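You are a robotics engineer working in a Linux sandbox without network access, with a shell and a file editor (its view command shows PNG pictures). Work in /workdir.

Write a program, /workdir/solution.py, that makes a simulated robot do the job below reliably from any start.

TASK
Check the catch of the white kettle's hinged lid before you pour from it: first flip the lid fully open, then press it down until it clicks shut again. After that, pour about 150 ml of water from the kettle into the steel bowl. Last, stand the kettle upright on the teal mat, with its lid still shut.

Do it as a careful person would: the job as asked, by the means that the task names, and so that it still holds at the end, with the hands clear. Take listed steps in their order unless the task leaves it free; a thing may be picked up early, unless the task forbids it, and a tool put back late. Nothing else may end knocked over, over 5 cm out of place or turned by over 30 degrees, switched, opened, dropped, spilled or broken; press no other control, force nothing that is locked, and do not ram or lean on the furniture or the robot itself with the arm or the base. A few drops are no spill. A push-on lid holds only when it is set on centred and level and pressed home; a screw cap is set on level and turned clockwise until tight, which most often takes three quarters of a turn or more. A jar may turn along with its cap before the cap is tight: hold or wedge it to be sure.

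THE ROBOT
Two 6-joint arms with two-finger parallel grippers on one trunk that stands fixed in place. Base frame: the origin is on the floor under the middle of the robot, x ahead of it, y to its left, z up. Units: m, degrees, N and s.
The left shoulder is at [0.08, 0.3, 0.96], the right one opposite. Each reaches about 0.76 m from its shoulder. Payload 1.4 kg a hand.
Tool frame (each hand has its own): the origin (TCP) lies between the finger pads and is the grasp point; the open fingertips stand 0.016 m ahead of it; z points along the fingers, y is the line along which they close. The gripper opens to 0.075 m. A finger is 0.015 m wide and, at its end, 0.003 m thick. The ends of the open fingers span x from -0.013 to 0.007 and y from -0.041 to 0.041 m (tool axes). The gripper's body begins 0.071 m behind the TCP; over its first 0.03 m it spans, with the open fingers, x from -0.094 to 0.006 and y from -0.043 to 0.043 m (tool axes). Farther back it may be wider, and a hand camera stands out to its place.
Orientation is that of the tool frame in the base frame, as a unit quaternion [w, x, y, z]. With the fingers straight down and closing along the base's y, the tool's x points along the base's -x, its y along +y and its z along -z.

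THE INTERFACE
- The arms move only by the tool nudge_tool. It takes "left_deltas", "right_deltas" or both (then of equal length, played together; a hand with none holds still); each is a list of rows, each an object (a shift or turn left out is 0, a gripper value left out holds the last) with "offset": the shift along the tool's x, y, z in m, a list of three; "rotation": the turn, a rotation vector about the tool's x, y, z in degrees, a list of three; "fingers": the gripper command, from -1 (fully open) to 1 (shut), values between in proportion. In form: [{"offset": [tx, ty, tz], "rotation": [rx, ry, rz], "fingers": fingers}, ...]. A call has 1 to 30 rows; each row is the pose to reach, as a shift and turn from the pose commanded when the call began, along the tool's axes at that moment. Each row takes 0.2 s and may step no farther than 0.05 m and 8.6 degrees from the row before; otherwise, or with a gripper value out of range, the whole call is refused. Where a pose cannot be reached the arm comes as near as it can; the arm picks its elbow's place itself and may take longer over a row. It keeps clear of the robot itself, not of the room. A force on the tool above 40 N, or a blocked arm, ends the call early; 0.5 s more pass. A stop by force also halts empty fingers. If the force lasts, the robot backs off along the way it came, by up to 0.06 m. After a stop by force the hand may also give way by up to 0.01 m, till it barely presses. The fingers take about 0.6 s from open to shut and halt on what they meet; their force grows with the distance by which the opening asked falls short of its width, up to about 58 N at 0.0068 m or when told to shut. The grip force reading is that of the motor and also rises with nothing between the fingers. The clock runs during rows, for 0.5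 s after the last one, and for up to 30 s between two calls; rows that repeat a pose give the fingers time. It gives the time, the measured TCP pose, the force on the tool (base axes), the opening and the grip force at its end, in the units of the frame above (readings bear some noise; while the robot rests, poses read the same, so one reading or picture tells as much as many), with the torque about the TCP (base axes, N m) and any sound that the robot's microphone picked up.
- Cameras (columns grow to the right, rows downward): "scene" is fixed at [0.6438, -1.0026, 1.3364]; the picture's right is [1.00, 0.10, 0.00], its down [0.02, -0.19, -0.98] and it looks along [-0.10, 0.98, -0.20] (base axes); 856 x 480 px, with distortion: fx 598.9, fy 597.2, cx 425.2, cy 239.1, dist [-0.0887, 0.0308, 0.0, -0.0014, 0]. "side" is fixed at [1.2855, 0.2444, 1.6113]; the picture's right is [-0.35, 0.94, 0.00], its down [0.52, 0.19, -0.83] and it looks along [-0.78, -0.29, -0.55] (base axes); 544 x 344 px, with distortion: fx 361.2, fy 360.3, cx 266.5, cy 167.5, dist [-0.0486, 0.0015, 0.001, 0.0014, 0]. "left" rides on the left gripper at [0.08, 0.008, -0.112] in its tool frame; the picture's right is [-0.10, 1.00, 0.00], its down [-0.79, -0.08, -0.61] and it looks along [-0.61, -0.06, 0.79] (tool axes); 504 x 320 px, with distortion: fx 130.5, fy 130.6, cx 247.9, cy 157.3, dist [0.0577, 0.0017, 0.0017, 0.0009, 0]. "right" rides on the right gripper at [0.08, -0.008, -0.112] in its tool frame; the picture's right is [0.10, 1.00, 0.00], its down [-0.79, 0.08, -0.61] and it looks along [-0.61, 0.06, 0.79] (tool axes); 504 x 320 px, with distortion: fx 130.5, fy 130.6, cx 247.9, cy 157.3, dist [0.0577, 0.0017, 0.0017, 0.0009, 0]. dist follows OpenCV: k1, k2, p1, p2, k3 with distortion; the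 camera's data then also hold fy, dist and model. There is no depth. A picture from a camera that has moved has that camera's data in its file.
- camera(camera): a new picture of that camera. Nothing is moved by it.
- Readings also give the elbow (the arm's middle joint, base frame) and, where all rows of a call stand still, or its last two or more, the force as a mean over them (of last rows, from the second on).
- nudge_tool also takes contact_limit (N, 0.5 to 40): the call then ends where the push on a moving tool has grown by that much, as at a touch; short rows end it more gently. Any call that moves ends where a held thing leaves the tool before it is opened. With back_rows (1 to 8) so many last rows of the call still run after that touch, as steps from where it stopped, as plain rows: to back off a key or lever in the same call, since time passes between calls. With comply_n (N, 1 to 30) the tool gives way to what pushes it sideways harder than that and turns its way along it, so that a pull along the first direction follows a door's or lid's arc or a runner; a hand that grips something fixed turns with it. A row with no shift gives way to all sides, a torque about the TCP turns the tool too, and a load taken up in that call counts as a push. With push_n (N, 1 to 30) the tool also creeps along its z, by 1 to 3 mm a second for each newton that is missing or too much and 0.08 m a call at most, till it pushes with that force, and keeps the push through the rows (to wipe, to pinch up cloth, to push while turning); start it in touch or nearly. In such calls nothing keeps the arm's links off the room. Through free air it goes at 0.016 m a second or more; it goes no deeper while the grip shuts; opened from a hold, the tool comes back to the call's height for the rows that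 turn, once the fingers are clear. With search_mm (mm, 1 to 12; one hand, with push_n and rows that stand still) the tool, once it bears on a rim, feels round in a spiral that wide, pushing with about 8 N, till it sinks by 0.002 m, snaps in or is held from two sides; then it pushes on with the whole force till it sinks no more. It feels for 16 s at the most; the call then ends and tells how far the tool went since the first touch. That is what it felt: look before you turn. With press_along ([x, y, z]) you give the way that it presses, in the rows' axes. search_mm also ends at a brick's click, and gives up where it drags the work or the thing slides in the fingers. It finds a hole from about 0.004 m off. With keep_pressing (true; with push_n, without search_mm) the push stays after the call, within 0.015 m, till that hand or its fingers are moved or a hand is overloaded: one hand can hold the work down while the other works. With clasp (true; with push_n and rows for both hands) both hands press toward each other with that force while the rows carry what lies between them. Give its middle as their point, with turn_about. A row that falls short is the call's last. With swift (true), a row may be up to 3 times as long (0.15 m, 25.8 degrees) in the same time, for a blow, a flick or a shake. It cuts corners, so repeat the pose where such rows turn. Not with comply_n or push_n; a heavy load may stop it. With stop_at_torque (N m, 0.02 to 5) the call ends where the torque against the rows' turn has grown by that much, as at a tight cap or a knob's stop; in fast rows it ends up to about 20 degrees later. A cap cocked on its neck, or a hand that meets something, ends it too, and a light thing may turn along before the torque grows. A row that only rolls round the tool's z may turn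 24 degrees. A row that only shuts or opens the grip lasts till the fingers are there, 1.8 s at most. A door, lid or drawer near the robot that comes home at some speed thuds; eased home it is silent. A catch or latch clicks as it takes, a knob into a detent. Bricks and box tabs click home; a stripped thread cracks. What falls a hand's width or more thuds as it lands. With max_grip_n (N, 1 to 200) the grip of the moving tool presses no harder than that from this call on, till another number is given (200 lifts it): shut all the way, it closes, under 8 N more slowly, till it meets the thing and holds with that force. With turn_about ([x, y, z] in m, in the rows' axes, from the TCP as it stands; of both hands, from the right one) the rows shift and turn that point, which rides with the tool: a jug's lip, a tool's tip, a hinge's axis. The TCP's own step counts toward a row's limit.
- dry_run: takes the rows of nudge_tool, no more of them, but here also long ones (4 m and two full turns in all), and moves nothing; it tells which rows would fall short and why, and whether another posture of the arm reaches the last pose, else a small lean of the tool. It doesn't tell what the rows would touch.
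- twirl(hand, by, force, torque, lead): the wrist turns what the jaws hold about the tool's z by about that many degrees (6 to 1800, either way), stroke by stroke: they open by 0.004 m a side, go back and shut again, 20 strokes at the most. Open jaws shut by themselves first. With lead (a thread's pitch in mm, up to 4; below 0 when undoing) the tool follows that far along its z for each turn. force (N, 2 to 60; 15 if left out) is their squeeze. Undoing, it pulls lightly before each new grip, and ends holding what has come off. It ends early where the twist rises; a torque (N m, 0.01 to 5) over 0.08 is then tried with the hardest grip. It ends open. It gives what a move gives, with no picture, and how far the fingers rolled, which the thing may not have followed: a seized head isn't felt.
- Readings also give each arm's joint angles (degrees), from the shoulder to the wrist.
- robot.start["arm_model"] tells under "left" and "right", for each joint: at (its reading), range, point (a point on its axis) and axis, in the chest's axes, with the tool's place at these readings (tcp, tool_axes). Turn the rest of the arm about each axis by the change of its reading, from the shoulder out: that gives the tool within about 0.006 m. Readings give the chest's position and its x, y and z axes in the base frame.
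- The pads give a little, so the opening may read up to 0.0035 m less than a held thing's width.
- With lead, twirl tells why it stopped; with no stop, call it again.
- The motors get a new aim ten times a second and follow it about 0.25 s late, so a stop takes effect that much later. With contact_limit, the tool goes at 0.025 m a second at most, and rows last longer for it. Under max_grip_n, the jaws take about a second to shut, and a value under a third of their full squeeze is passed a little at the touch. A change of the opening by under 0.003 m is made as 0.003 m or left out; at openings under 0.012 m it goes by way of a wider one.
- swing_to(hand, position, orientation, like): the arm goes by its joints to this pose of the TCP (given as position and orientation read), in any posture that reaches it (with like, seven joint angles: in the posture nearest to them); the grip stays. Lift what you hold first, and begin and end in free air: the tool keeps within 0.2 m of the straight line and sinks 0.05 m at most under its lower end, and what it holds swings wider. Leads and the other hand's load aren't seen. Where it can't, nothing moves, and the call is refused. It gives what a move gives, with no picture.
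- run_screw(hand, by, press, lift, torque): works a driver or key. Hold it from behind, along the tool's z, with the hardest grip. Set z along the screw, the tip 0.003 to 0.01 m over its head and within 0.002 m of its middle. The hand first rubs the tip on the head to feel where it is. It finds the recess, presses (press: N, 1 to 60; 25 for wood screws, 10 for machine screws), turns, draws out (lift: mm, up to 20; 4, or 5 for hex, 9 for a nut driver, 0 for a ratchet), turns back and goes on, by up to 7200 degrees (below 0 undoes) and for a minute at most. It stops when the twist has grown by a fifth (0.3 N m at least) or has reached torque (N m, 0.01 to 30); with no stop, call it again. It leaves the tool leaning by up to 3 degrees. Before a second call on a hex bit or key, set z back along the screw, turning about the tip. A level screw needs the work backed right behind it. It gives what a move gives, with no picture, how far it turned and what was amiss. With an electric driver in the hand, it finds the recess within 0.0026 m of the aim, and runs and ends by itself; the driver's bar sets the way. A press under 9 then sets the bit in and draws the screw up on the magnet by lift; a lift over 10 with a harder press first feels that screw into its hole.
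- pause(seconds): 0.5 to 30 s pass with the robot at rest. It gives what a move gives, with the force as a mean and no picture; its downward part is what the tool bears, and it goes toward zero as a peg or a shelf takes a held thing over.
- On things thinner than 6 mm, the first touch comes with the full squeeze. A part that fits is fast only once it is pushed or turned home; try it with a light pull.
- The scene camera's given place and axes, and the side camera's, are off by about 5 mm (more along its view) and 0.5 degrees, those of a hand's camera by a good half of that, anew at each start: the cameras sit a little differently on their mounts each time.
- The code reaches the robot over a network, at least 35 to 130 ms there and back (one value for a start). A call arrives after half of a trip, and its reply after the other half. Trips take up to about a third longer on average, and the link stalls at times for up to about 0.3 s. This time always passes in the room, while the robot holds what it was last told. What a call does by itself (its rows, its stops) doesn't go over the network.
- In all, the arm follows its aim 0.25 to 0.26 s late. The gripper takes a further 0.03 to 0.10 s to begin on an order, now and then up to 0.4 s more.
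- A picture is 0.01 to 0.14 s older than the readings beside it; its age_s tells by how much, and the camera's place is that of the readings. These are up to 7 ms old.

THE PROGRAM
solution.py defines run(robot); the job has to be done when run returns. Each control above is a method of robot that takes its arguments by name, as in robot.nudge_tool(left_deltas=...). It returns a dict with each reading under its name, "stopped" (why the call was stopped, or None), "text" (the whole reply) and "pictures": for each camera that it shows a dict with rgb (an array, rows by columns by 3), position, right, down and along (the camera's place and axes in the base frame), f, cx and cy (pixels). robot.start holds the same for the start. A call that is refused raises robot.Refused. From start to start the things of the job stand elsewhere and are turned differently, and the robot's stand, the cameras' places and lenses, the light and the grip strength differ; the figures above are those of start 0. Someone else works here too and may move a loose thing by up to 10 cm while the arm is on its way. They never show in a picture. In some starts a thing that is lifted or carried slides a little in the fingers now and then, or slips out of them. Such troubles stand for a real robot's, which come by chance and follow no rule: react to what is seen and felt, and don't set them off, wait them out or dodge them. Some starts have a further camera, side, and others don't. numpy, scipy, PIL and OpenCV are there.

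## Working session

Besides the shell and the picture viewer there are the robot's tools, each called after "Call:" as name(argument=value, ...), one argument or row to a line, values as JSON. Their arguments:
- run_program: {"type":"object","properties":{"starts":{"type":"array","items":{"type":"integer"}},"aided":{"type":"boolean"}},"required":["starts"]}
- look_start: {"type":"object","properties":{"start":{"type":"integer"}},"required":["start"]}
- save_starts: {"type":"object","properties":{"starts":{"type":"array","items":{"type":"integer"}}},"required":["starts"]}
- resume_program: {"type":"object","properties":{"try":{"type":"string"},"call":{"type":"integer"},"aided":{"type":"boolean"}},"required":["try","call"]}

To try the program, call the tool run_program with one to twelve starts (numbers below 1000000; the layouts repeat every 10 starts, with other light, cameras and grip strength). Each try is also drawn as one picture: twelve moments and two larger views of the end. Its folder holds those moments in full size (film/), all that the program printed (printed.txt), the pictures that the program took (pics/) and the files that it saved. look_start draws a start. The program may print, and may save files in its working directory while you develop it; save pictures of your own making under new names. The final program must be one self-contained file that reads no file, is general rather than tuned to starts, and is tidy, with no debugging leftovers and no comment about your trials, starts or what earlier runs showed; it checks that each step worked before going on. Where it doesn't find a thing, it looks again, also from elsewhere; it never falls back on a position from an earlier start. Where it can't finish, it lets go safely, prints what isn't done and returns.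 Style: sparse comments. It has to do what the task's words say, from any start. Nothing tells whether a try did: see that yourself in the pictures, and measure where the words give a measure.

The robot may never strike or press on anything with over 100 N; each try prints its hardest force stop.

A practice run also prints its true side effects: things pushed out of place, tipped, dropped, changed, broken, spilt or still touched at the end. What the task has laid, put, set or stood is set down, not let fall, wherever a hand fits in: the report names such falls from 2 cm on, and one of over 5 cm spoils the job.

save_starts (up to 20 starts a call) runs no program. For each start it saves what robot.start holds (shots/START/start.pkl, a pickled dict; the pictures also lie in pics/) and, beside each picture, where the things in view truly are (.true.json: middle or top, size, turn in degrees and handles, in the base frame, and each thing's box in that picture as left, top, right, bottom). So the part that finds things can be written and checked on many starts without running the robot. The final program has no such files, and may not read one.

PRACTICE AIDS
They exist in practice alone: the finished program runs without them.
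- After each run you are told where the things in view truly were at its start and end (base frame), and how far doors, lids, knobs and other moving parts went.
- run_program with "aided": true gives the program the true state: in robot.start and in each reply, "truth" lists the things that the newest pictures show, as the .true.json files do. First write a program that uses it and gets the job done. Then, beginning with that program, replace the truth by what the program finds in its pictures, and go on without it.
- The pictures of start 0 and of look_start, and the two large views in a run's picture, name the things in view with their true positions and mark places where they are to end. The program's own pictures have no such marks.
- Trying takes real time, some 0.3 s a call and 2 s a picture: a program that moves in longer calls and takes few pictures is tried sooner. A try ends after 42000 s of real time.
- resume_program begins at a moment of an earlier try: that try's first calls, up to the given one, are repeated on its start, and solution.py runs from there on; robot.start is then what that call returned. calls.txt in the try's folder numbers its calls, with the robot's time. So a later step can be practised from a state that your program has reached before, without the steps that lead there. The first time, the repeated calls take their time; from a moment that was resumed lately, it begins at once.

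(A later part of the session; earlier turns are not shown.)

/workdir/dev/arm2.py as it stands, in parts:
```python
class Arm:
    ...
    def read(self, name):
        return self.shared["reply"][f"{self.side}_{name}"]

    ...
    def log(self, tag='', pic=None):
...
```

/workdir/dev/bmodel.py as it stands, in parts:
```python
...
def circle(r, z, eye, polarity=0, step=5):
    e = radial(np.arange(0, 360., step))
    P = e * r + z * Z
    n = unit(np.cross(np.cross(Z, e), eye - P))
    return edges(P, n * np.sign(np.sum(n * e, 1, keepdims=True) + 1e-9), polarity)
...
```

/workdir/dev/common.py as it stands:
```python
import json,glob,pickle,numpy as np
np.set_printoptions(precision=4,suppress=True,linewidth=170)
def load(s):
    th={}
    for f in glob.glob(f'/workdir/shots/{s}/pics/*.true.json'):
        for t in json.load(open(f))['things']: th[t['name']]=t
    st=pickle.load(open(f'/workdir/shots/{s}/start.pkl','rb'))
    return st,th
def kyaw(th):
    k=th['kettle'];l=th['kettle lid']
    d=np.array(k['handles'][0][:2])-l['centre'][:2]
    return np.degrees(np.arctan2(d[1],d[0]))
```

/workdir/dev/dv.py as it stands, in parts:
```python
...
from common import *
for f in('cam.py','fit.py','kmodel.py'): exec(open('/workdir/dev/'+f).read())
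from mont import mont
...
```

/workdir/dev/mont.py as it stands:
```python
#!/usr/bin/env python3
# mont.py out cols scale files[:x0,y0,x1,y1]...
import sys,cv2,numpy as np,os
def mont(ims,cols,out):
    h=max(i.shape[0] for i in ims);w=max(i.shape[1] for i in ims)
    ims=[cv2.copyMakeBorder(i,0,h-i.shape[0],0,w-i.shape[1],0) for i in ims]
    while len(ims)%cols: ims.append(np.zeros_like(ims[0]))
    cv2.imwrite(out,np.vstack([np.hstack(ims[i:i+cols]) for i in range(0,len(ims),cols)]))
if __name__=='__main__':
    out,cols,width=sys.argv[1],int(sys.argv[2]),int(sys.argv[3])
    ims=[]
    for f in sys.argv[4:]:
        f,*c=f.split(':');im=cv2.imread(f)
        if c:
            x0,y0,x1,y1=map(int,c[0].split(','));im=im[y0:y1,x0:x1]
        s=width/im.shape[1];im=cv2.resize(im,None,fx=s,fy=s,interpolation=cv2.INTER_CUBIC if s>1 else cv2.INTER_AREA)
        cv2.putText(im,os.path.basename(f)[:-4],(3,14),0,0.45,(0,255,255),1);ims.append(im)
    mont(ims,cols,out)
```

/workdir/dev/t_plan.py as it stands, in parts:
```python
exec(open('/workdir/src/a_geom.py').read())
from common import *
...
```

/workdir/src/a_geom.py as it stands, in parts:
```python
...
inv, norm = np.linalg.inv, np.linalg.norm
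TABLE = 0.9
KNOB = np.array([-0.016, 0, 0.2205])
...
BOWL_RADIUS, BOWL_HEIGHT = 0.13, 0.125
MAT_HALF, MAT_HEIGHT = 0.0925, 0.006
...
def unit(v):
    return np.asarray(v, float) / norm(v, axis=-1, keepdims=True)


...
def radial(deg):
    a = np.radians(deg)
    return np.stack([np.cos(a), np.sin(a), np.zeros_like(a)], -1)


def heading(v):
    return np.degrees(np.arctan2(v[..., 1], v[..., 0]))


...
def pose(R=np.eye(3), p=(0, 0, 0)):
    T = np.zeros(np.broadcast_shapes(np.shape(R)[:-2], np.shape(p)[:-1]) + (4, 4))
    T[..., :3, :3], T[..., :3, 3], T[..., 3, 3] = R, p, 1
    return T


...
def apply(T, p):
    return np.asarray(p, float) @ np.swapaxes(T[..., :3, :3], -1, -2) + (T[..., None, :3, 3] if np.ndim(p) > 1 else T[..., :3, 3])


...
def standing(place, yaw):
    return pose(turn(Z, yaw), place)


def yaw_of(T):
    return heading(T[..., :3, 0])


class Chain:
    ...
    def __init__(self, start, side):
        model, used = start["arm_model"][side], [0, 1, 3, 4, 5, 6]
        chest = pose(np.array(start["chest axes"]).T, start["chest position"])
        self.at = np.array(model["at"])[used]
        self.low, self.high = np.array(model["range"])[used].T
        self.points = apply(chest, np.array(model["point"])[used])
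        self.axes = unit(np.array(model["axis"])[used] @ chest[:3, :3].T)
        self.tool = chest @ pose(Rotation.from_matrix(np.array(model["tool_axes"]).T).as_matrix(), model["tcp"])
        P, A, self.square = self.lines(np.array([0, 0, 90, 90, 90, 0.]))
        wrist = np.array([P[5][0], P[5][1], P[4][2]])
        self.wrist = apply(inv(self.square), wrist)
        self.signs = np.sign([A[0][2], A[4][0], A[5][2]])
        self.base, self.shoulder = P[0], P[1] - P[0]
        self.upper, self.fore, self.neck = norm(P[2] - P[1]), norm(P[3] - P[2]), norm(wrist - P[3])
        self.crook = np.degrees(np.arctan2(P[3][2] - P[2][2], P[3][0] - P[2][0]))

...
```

View /tmp/m.png

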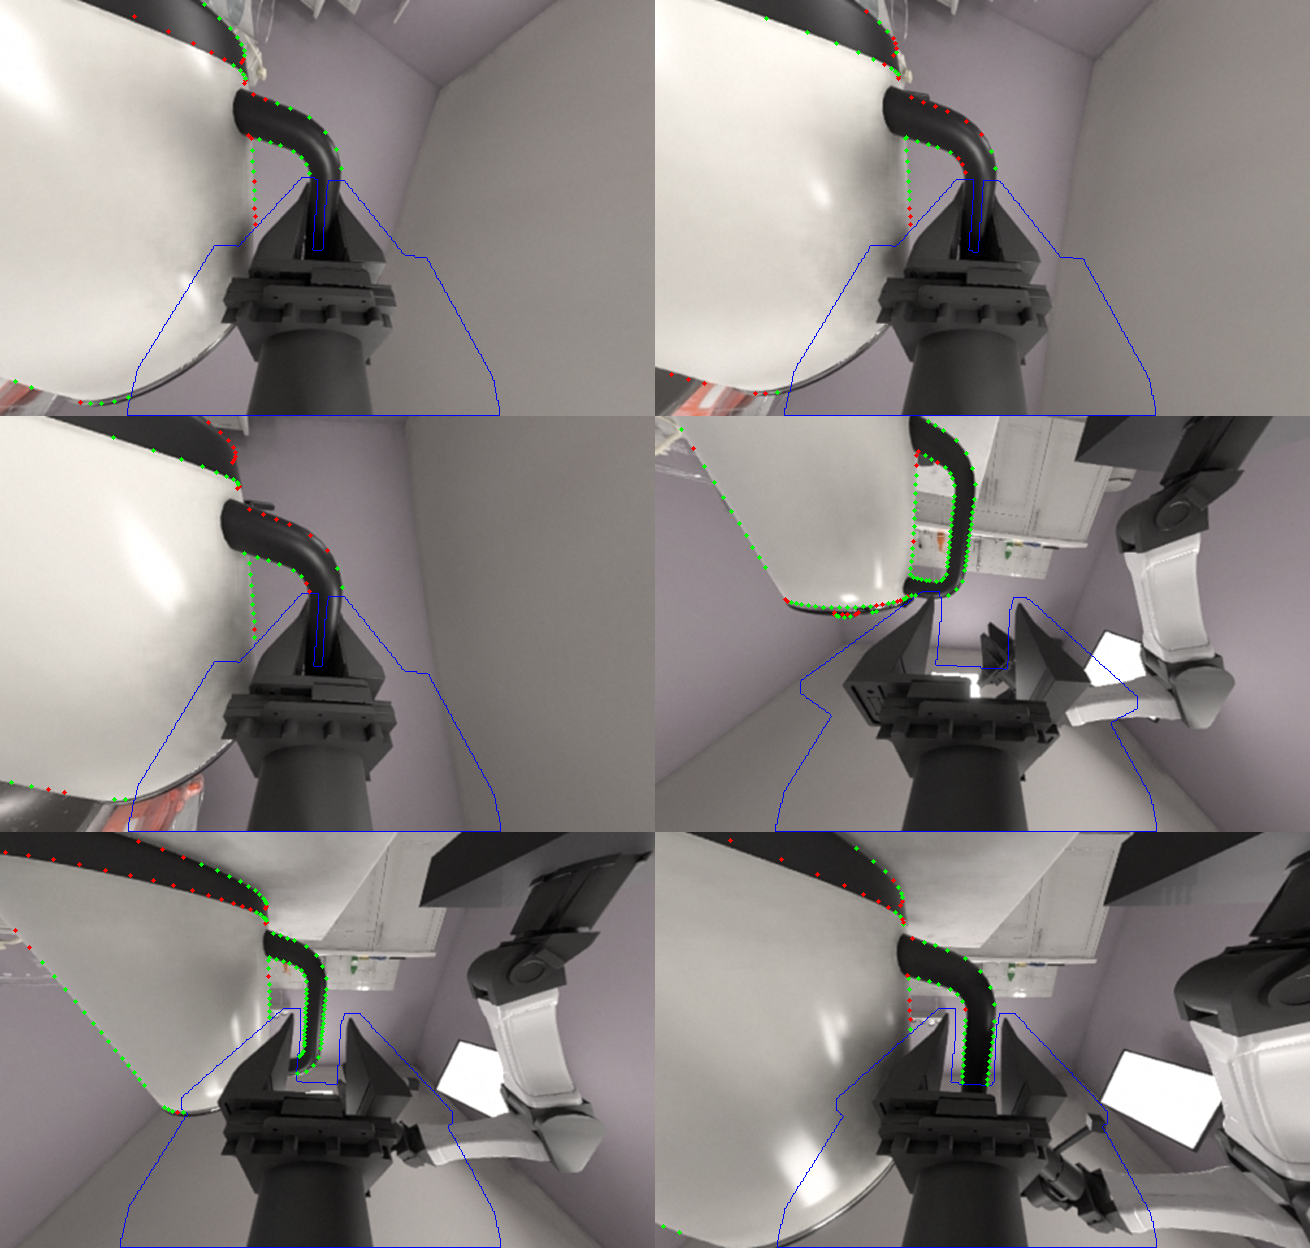

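```bash
cd /workdir/src; cat > b_see.py <<'EOF'


# ---- seeing: known outlines are fitted to the edges in a picture

class View:
    """A picture with its camera; T takes camera coordinates to the base frame."""

    def __init__(self, picture):
        self.rgb = np.asarray(picture["rgb"], np.float32)[..., :3]
        axes = np.array([picture["right"], picture["down"], picture["along"]], float).T
        self.T = pose(Rotation.from_matrix(axes).as_matrix(), picture["position"])
        self.focal = np.array([picture["f"], picture.get("fy", picture["f"])])
        self.centre = np.array([picture["cx"], picture["cy"]])
        self.distortion = picture.get("dist", [0] * 5)
        self.size = np.array(self.rgb.shape[1::-1])
        gray = cv2.GaussianBlur(self.rgb.mean(2), (0, 0), 0.6)
        self.gray = gray / np.float32(np.percentile(gray, 90))
        self.mask = np.zeros(gray.shape, np.uint8)

    def project(self, P):
        P = (P - self.T[:3, 3]) @ self.T[:3, :3]
        x, y = np.moveaxis(P[..., :2] / np.maximum(P[..., 2:], 1e-3), -1, 0)
        k1, k2, p1, p2, k3 = self.distortion
        r2 = np.minimum(x * x + y * y, 9 if k1 > 0 else 2.5)
        k = 1 + r2 * (k1 + r2 * (k2 + r2 * k3))
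        bent = [x * k + 2 * p1 * x * y + p2 * (r2 + 2 * x * x), y * k + p1 * (r2 + 2 * y * y) + 2 * p2 * x * y]
        return np.stack(bent, -1) * self.focal + self.centre

    def shows(self, P):
        uv = self.project(P)
        ahead = (P - self.T[:3, 3]) @ self.T[:3, 2] > 0.02
        return ahead & np.all((uv > 3) & (uv < self.size - 4), -1) & (sample(self.mask, uv) == 0)

    def hide_gripper(self, tool, opening):
        blocks = [[(x, y, z) for x in (-0.094, 0.006) for y in (-0.045, 0.045) for z in (-0.097, -0.069)],
                  [0.03 * e + (-0.044, 0, z) for e in radial(np.arange(0, 360, 20)) for z in (-0.09, -0.14)]]
        finger = np.array([(0.003, 0, 0.017), (-0.011, 0, 0.017), (0.003, 0.004, 0.017), (-0.011, 0.004, 0.017),
                           (0.008, 0, -0.07), (0.008, 0.028, -0.065), (-0.09, 0, -0.06), (-0.09, 0.025, -0.06)])
        blocks += [(finger + opening / 2 * Y) * [1, s, 1] for s in (1, -1)]
        for block in blocks:
            corners = self.project(apply(tool, block)).round().astype(np.int32)
            cv2.fillConvexPoly(self.mask, cv2.convexHull(corners), 255)
        self.mask = cv2.dilate(self.mask, np.ones((9, 9), np.uint8))


def sample(image, uv):
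    flat = np.asarray(uv, np.float32).reshape(-1, 2)
    grid = np.concatenate([flat, np.zeros((1024 - len(flat) % 1024, 2), np.float32)]).reshape(-1, 1024, 2)
    values = cv2.remap(image, grid, None, cv2.INTER_LINEAR, borderMode=cv2.BORDER_REPLICATE)
    return values.reshape((-1,) + image.shape[2:])[:len(flat)].reshape(uv.shape[:-1] + image.shape[2:])


def edges(points, across, polarity):
    """Outline samples as rows: point, direction across the edge, and 1 if brighter that way, -1 if darker, else 0."""
    return np.column_stack([points, unit(np.broadcast_to(across, points.shape)), np.full(len(points), polarity)])


def ring(radius, height, eye, polarity, toward, angles):
    """A level circle; toward is the way across it, as a radial and an upward part."""
    e = radial(angles)
    points = e * radius + height * Z
    across = np.cross(np.cross(Z, e), eye - points)
    return edges(points, across * np.sign(np.sum(across * (toward[0] * e + toward[1] * Z), 1, keepdims=True) + 1e-12), polarity)


def limb(r, z, eye, polarity, centre=np.zeros(3)):
    """The silhouette of a body of revolution with this profile."""
    eye = eye - centre
    nr, nz = unit(np.column_stack([np.gradient(z), -np.gradient(r)])).T
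    cos = (nr * r + nz * (z - eye[2])) / (nr * norm(eye[:2]) + 1e-9)
    r, z, nr, nz, cos = (v[np.abs(cos) < 1, None] for v in (r, z, nr, nz, cos))
    sides = [radial(heading(eye) + s * np.degrees(np.arccos(cos[:, 0]))) for s in (1, -1)]
    return np.concatenate([edges(e * r + z * Z + centre, e * nr + nz * Z, polarity) for e in sides])


def tube(line, radius, eye):
    along, sight = unit(np.gradient(line, axis=0)), eye - line
    toward = sight - along * np.sum(sight * along, 1, keepdims=True)
    distance = norm(toward, axis=1, keepdims=True)
    sideways, k = unit(np.cross(along, sight)), np.minimum(radius / distance, 0.9)
    keep = distance[:, 0] > 0.45 * norm(sight, axis=1)
    normals = [s * np.sqrt(1 - k * k) * sideways + k * toward / distance for s in (1, -1)]
    return np.concatenate([edges((line + radius * n)[keep], n[keep], 1) for n in normals])


def handle_line():
    corners = np.array([(0.063, 0, 0.1764), (0.12, 0, 0.18), (0.1288, 0, 0.0489), (0.076, 0, 0.034)])
    t = np.linspace(0, 1, 6)[:, None]
    upper, lower = [(1 - t) ** 2 * c * unit(a - b) + t * t * c * unit(d - b) + b
                    for a, b, d, c in [(*corners[:3], 0.031), (*corners[1:], 0.028)]]
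    return np.concatenate([np.linspace(corners[0], upper[0], 6)[1:-1], upper, np.linspace(upper[-1], lower[0], 14)[1:-1],
                           lower, np.linspace(lower[-1], corners[3], 5)[1:-1]])


HANDLE = handle_line()


def wall(z):
    return np.polyval(np.polyfit([0.02, 0.1, 0.18], [0.0776, 0.0703, 0.0606], 2), z)


def unhidden(E, eye, handle):
    P = E[:, :3]
    sight = unit(eye - P)
    Q = P[:, None] + sight[:, None] * np.arange(0.006, 0.2, 0.006)[:, None]
    r, z = norm(Q[..., :2], axis=-1), Q[..., 2]
    hidden = np.any((z > 0.001) & (z < 0.209 - 0.012 * (r / 0.058) ** 2) & (r < wall(np.clip(z, 0.02, 0.18)) - 0.0015), 1)
    if handle:
        v = HANDLE - P[:, None]
        t = np.sum(v * sight[:, None], 2)
        hidden |= np.any((t > 0.012) & (np.sum(v * v, 2) - t * t < 0.0115 ** 2), 1)
    return E[~hidden]


def round_parts(eye, step, gap):
    """The kettle's wall, foot and lid, leaving out this many degrees to both sides of the spout."""
    angles = np.arange(0, 360, step)
    top = angles[np.abs(angles - 180) >= gap]
    z, dome, e = np.arange(0.025, 0.166, step * 0.0016), np.linspace(1, 0.1, 30), radial(top)
    sight = eye - (0.0579 * e + 0.2 * Z)
    far = (np.sum(sight * e, 1) < 0) & (np.sum(sight * (0.42 * e + Z), 1) > 0)
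    return [limb(wall(z), z, eye, 0), ring(0.0792, 0, eye, 1, (1, -1), angles), ring(0.0776, 0.0134, eye, 1, (0, 1), angles),
            ring(0.0583, 0.193, eye, -1, (0, 1), top), ring(0.0579, 0.2, eye, 1, (1, 1), top)[far],
            limb(0.0579 * dome, 0.2104 - 0.0104 * dome ** 2, eye, 1)]


def round_outline(eye):
    return unhidden(np.concatenate(round_parts(eye, 9, 0)), eye, False)


def kettle_outline(eye):
    head, z = np.radians(np.linspace(-80, 85, 12)), np.linspace(0.04, 0.143, 10)
    parts = round_parts(eye, 5, 40) + [tube(HANDLE, 0.0108, eye)]
    parts.append(limb(0.0117 * np.cos(head) ** 0.6, 0.2194 + 0.0049 * np.sin(head), eye, 1, KNOB * X))
    for e, s in ((radial(-113.1), -1), (radial(-92.5), 1)):  # the sides of the gauge
        if unit(eye - 0.07 * e - 0.1 * Z) @ e > 0.35:
            parts.append(edges(np.outer(wall(z) + 0.0005, e) + np.outer(z, Z), s * np.cross(Z, e), 1))
    return unhidden(np.concatenate(parts), eye, True)


def bowl_outline(eye):
    angles, z = np.arange(0, 360, 5), np.linspace(0.002, 0.11, 24)
    r = np.interp(z, [0, 0.012, 0.03, 0.042, 0.055, 0.07, 0.085, 0.1, 0.112],
                  [0.0563, 0.0696, 0.0882, 0.0986, 0.1065, 0.1128, 0.1172, 0.1195, 0.1207])
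    facing = radial(angles) @ radial(heading(eye))
    return np.concatenate([ring(BOWL_RADIUS, 0.1235, eye, 0, (1, 0), angles), limb(r, z, eye, 0),
                           ring(0.1229, 0.12, eye, 0, (1, 0), angles[facing < 0.3]), ring(0.0563, 0, eye, 0, (1, 0), angles[facing > 0.6])])


def mat_outline(eye):
    return np.concatenate([edges(n * MAT_HALF + np.outer(np.linspace(-0.075, 0.075, 16), np.cross(Z, n))
                                 + Z * MAT_HEIGHT * (eye @ n < MAT_HALF), n, -1) for n in radial(np.arange(4) * 90)])


def match(view, T, outline, reach):
    """Looks across each sample in view for an edge. Gives the points, the normals in the picture,
    the edges' offsets and the offsets to be tolerated (pixels), and the edges' strengths."""
    E = outline(apply(inv(T), view.T[:3, 3]))
    E = E[view.shows(apply(T, E[:, :3]))]
    P = apply(T, E[:, :3])
    uv = view.project(P)
    per_metre = (view.project(P + 1e-4 * E[:, 3:6] @ T[:3, :3].T) - uv) / 1e-4 + 1e-9
    n = unit(per_metre)
    slack = np.hypot(0.65, 0.0005 * norm(per_metre, axis=1))
    steps = np.arange(-reach - 1.5, reach + 1.51, 0.5)
    grid = uv[:, None, None] + steps[:, None, None] * n[:, None, None] + np.array([[-1], [0], [1]]) * (n[:, ::-1] * [1, -1])[:, None, None]
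    line = sample(view.gray, grid).mean(2)
    g = line[:, 4:] - line[:, :-4]
    g = np.where(E[:, 6:] == 0, np.abs(g), g * E[:, 6:])
    left, g, right, steps = g[:, :-2], g[:, 1:-1], g[:, 2:], steps[3:-3]
    peak = (g >= right) & (g > left)
    best = np.arange(len(P)), np.argmax(np.where(peak, np.minimum(g, 0.2) * np.exp(-0.7 * (steps / reach) ** 2), -1), 1)
    offset = steps[best[1]] + 0.25 * np.clip((left - right) / (left - 2 * g + right - 1e-9), -1, 1)[best]
    return P, n, offset, slack, (np.clip((g - 0.015) / 0.07, 0, 1) * peak)[best]


def fit(view, outline, prior, spread, reaches, nudge=np.zeros(3), pivot=(0, 0, 0.1)):
    """Refines a pose, whose spread is given in its own axes (m, degrees). Gives it with the share of the outline found."""
    spread = np.array(spread) * np.r_[1, 1, 1, np.radians([1, 1, 1])]

    def at(x):
        return prior @ pose(p=pivot) @ pose(Rotation.from_rotvec(x[3:]).as_matrix(), x[:3]) @ inv(pose(p=pivot))

    x = np.r_[nudge, 0, 0, 0]
    for reach in reaches:
        P, n, offset, slack, strength = match(view, at(x), outline, reach)
        if len(P) < 20:
            return at(x), 0
        own, uv = apply(inv(at(x)), P), view.project(P)
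        J = np.stack([np.sum((view.project(apply(at(x + d), own)) - uv) * n, 1) / 1e-5 for d in np.eye(6) * 1e-5], 1)
        step = np.zeros(6)
        for scale in np.array([0.8, 0.5, 0.3, 0.3]) * reach:
            weight = 0.15 * strength / slack ** 2 / (1 + ((offset - J @ step) / np.maximum(scale, slack)) ** 2) ** 2
            step = np.linalg.solve((J.T * weight) @ J + np.diag(spread ** -2), (J.T * weight) @ offset - x / spread ** 2)
        x = x + step
    return at(x), np.mean(strength * np.exp(-0.5 * ((offset - J @ step) / slack) ** 2))


def best_of(fits):
    return max(fits, key=lambda f: f[1])


def yaw_scores(view, T, yaws):
    """How well the kettle's outline agrees with the picture when it is turned about the axis of T."""
    scores = []
    for yaw in yaws:
        _, _, offset, slack, strength = match(view, T @ standing((0, 0, 0), yaw - yaw_of(T)), kettle_outline, 4)
        scores.append(np.sum(strength * np.exp(-0.1 * (offset / slack) ** 2) - 0.35))
    return np.array(scores)


PLACES = np.array([(x, y, TABLE) for x in np.arange(0.3, 0.95, 0.008) for y in np.arange(-0.6, 0.6, 0.008)])
FIXED_SPREAD = [0.02, 0.02, 0.012, 0.5, 0.5, 8]


def find_round(view, outline):
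    """Searches the table for an upright body of revolution."""
    eye = view.T[:3, 3] - PLACES
    E = outline(np.array([np.median(norm(eye[:, :2], axis=1)), 0, eye[0, 2]]))
    T = standing(PLACES, heading(eye))
    P = apply(T, E[:, :3])
    uv = view.project(P)
    n = unit(view.project(apply(T, E[:, :3] + 1e-4 * E[:, 3:6])) - uv + 1e-12)
    soft = np.log(cv2.GaussianBlur(view.gray, (0, 0), 1.8) + 0.15)
    slope = sample(np.dstack([cv2.Sobel(soft, -1, 1, 0), cv2.Sobel(soft, -1, 0, 1)]) / 8, uv)
    across, along = np.sum(slope * n, -1), np.abs(np.sum(slope * n[..., ::-1] * [1, -1], -1))
    evidence = np.where(E[:, 6] == 0, (np.abs(across) - 0.7 * along) / 0.03, (across * E[:, 6] - 0.7 * along) / 0.08)
    score = np.mean(np.clip(evidence, -0.3, 1) * view.shows(P), 1)
    fits = []
    for _ in range(4):
        place = PLACES[np.argmax(score)]
        score[norm(PLACES - place, axis=1) < 0.04] = -1
        fits.append(fit(view, outline, pose(p=place), FIXED_SPREAD, (6, 4, 3, 2, 2)))
    return best_of(fits)


def find_mat(view):
    r, g, b = [c / np.median(c) for c in cv2.GaussianBlur(view.rgb, (0, 0), 0.7).transpose(2, 0, 1)]
    view = copy.copy(view)
    view.gray = np.clip(((g + b) / 2 - r - np.abs(g - b)) / (g + b + 0.1), 0, 0.3).astype(np.float32) * 1.5
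    disc = np.concatenate([radial(np.arange(0, 360, 1.2 / radius)) * radius for radius in (0.03, 0.06, 0.088)])
    P = PLACES[:, None] + disc
    cover = np.mean((sample(view.gray, view.project(P)) > 0.2) & view.shows(P), 1)
    place = PLACES[norm(PLACES - PLACES[np.argmax(cover)], axis=1) < 0.08]
    place = place[cover[norm(PLACES - PLACES[np.argmax(cover)], axis=1) < 0.08] > cover.max() - 0.03].mean(0)
    T, score = best_of([fit(view, mat_outline, standing(place, yaw), [0.03, 0.03, 0.002, 0.3, 0.3, 15], (12, 8, 6, 4, 3, 2), pivot=(0, 0, 0))
                        for yaw in range(0, 90, 15)])
    return T, score * (cover.max() > 0.4)
EOF
cat > ../dev/nv.py <<'EOF'
import sys; sys.path.insert(0,'/workdir/dev')
for f in ('a_geom.py','b_see.py'): exec(open('/workdir/src/'+f).read())
from common import *
from mont import mont
ALL=[0,1,2,3,4,5,6,7,8,9,10,11,13,14,15,16,17,18,19]
def pview(path):
    p=json.load(open(path[:-4]+'.json')); p['rgb']=cv2.imread(path)[...,::-1]; return View(p)
def trueK(th): return standing(th['kettle lid']['centre'][:2]+[0.9],kyaw(th))
def draw(v,T,outline,S=1.3,label=''):
    im=cv2.resize(v.rgb[...,::-1].astype('uint8'),None,fx=S,fy=S,interpolation=cv2.INTER_CUBIC)
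    cs,_=cv2.findContours(cv2.resize(v.mask,None,fx=S,fy=S),cv2.RETR_LIST,cv2.CHAIN_APPROX_NONE); cv2.drawContours(im,cs,-1,(255,0,0))
    P,n,o,sl,w=match(v,T,outline,3)
    for u,oo,s,ww in zip(v.project(P),o,sl,w): cv2.circle(im,tuple(np.round((u+.5)*S-.5).astype(int)),1 if S<1.2 else 2,(0,255,0) if ww>0.3 and abs(oo)<1.2*s else (0,0,255),-1)
    cv2.putText(im,label,(3,14),0,0.45,(0,255,255),1)
    return im
EOF
cd ../dev; cat > t_held.py <<'EOF'
from nv import *
ims=[]
for run,idx in (('022_start2',(0,3,9)),('013_start2',(0,1,3))):
  S=pickle.load(open(f'../runs/{run}/shots.pkl','rb')); g=None
  for i,s in enumerate(S):
    v=View(s['pic']); v.hide_gripper(s['tool'],s['gap']); T=s['K']
    if run[:3]=='022':
        T0=s['tool']@inv(g) if g is not None else T
        T,q=fit(v,kettle_outline,T0,[.004,.004,.01,5,5,8],(8,6,4,3,3,3),pivot=(0.126,0,0.09)); g=inv(T)@s['tool']
    else: T,q=fit(v,kettle_outline,T,[.015]*3+[3,3,4],(6,4,3,3,3),pivot=(0.05,0,0.15))
    rel=inv(T)@s['tool']; print(run,i,round(q,2),rel[:3,3],rel[:3,2],'com in tool',apply(inv(rel),[0.008,0,0.08]))
    if i in idx: ims.append(draw(v,T,kettle_outline))
mont(ims,2,'/tmp/m.png')
EOF
python3 t_held.py
```

```text
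022_start2 0 0.63 [ 0.1257 -0.0116  0.0929] [ 0.0116 -0.9762 -0.2164] com in tool [ 0.0074 -0.1183 -0.0099]
022_start2 1 0.62 [ 0.1259 -0.0091  0.092 ] [ 0.032  -0.9774 -0.2091] com in tool [ 0.0073 -0.1182 -0.0101]
022_start2 2 0.65 [ 0.1268 -0.0073  0.0914] [ 0.0504 -0.977  -0.207 ] com in tool [ 0.0079 -0.1188 -0.0108]
022_start2 3 0.68 [ 0.1275 -0.0069  0.0922] [ 0.0517 -0.9831 -0.1755] com in tool [ 0.0085 -0.1195 -0.0108]
022_start2 4 0.62 [ 0.127  -0.0086  0.0937] [ 0.0481 -0.9906 -0.1279] com in tool [ 0.0089 -0.1192 -0.0125]
022_start2 5 0.63 [ 0.1266 -0.0106  0.0935] [ 0.038  -0.9912 -0.1268] com in tool [ 0.0089 -0.1188 -0.0133]
022_start2 6 0.62 [ 0.1264 -0.0118  0.0942] [ 0.0277 -0.9926 -0.1179] com in tool [ 0.0089 -0.1187 -0.0133]
022_start2 7 0.6 [ 0.1263 -0.0126  0.0941] [ 0.024  -0.9924 -0.1211] com in tool [ 0.0088 -0.1187 -0.0137]
022_start2 8 0.62 [ 0.1263 -0.0133  0.0943] [ 0.0166 -0.9924 -0.1218] com in tool [ 0.0083 -0.1188 -0.0134]
022_start2 9 0.63 [ 0.1258 -0.0135  0.0941] [ 0.0177 -0.9925 -0.1209] com in tool [ 0.0084 -0.1183 -0.0137]
022_start2 10 0.69 [ 0.1264 -0.0131  0.094 ] [ 0.0196 -0.992  -0.1244] com in tool [ 0.009  -0.1188 -0.0135]
013_start2 0 0.8 [0.1495 0.091  0.1747] [-0.016  -0.9589 -0.2834] com in tool [ 0.067  -0.1387  0.1164]
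013_start2 1 0.77 [0.1287 0.0718 0.0978] [ 0.0599 -0.9723 -0.2258] com in tool [-0.0058 -0.1248  0.0666]
013_start2 2 0.77 [0.1221 0.0349 0.0941] [ 0.0425 -0.9666 -0.2528] com in tool [-0.002  -0.1157  0.0325]
013_start2 3 0.75 [ 0.1246 -0.0046  0.0872] [ 0.0583 -0.9631 -0.2628] com in tool [ 0.001  -0.1165 -0.0094]
013_start2 4 0.67 [ 0.126  -0.0026  0.0866] [ 0.0977 -0.9611 -0.2582] com in tool [ 0.     -0.1175 -0.0123]
013_start2 5 0.67 [ 0.1249 -0.0029  0.0854] [ 0.1027 -0.9622 -0.2523] com in tool [ 0.0022 -0.1163 -0.0134]
```

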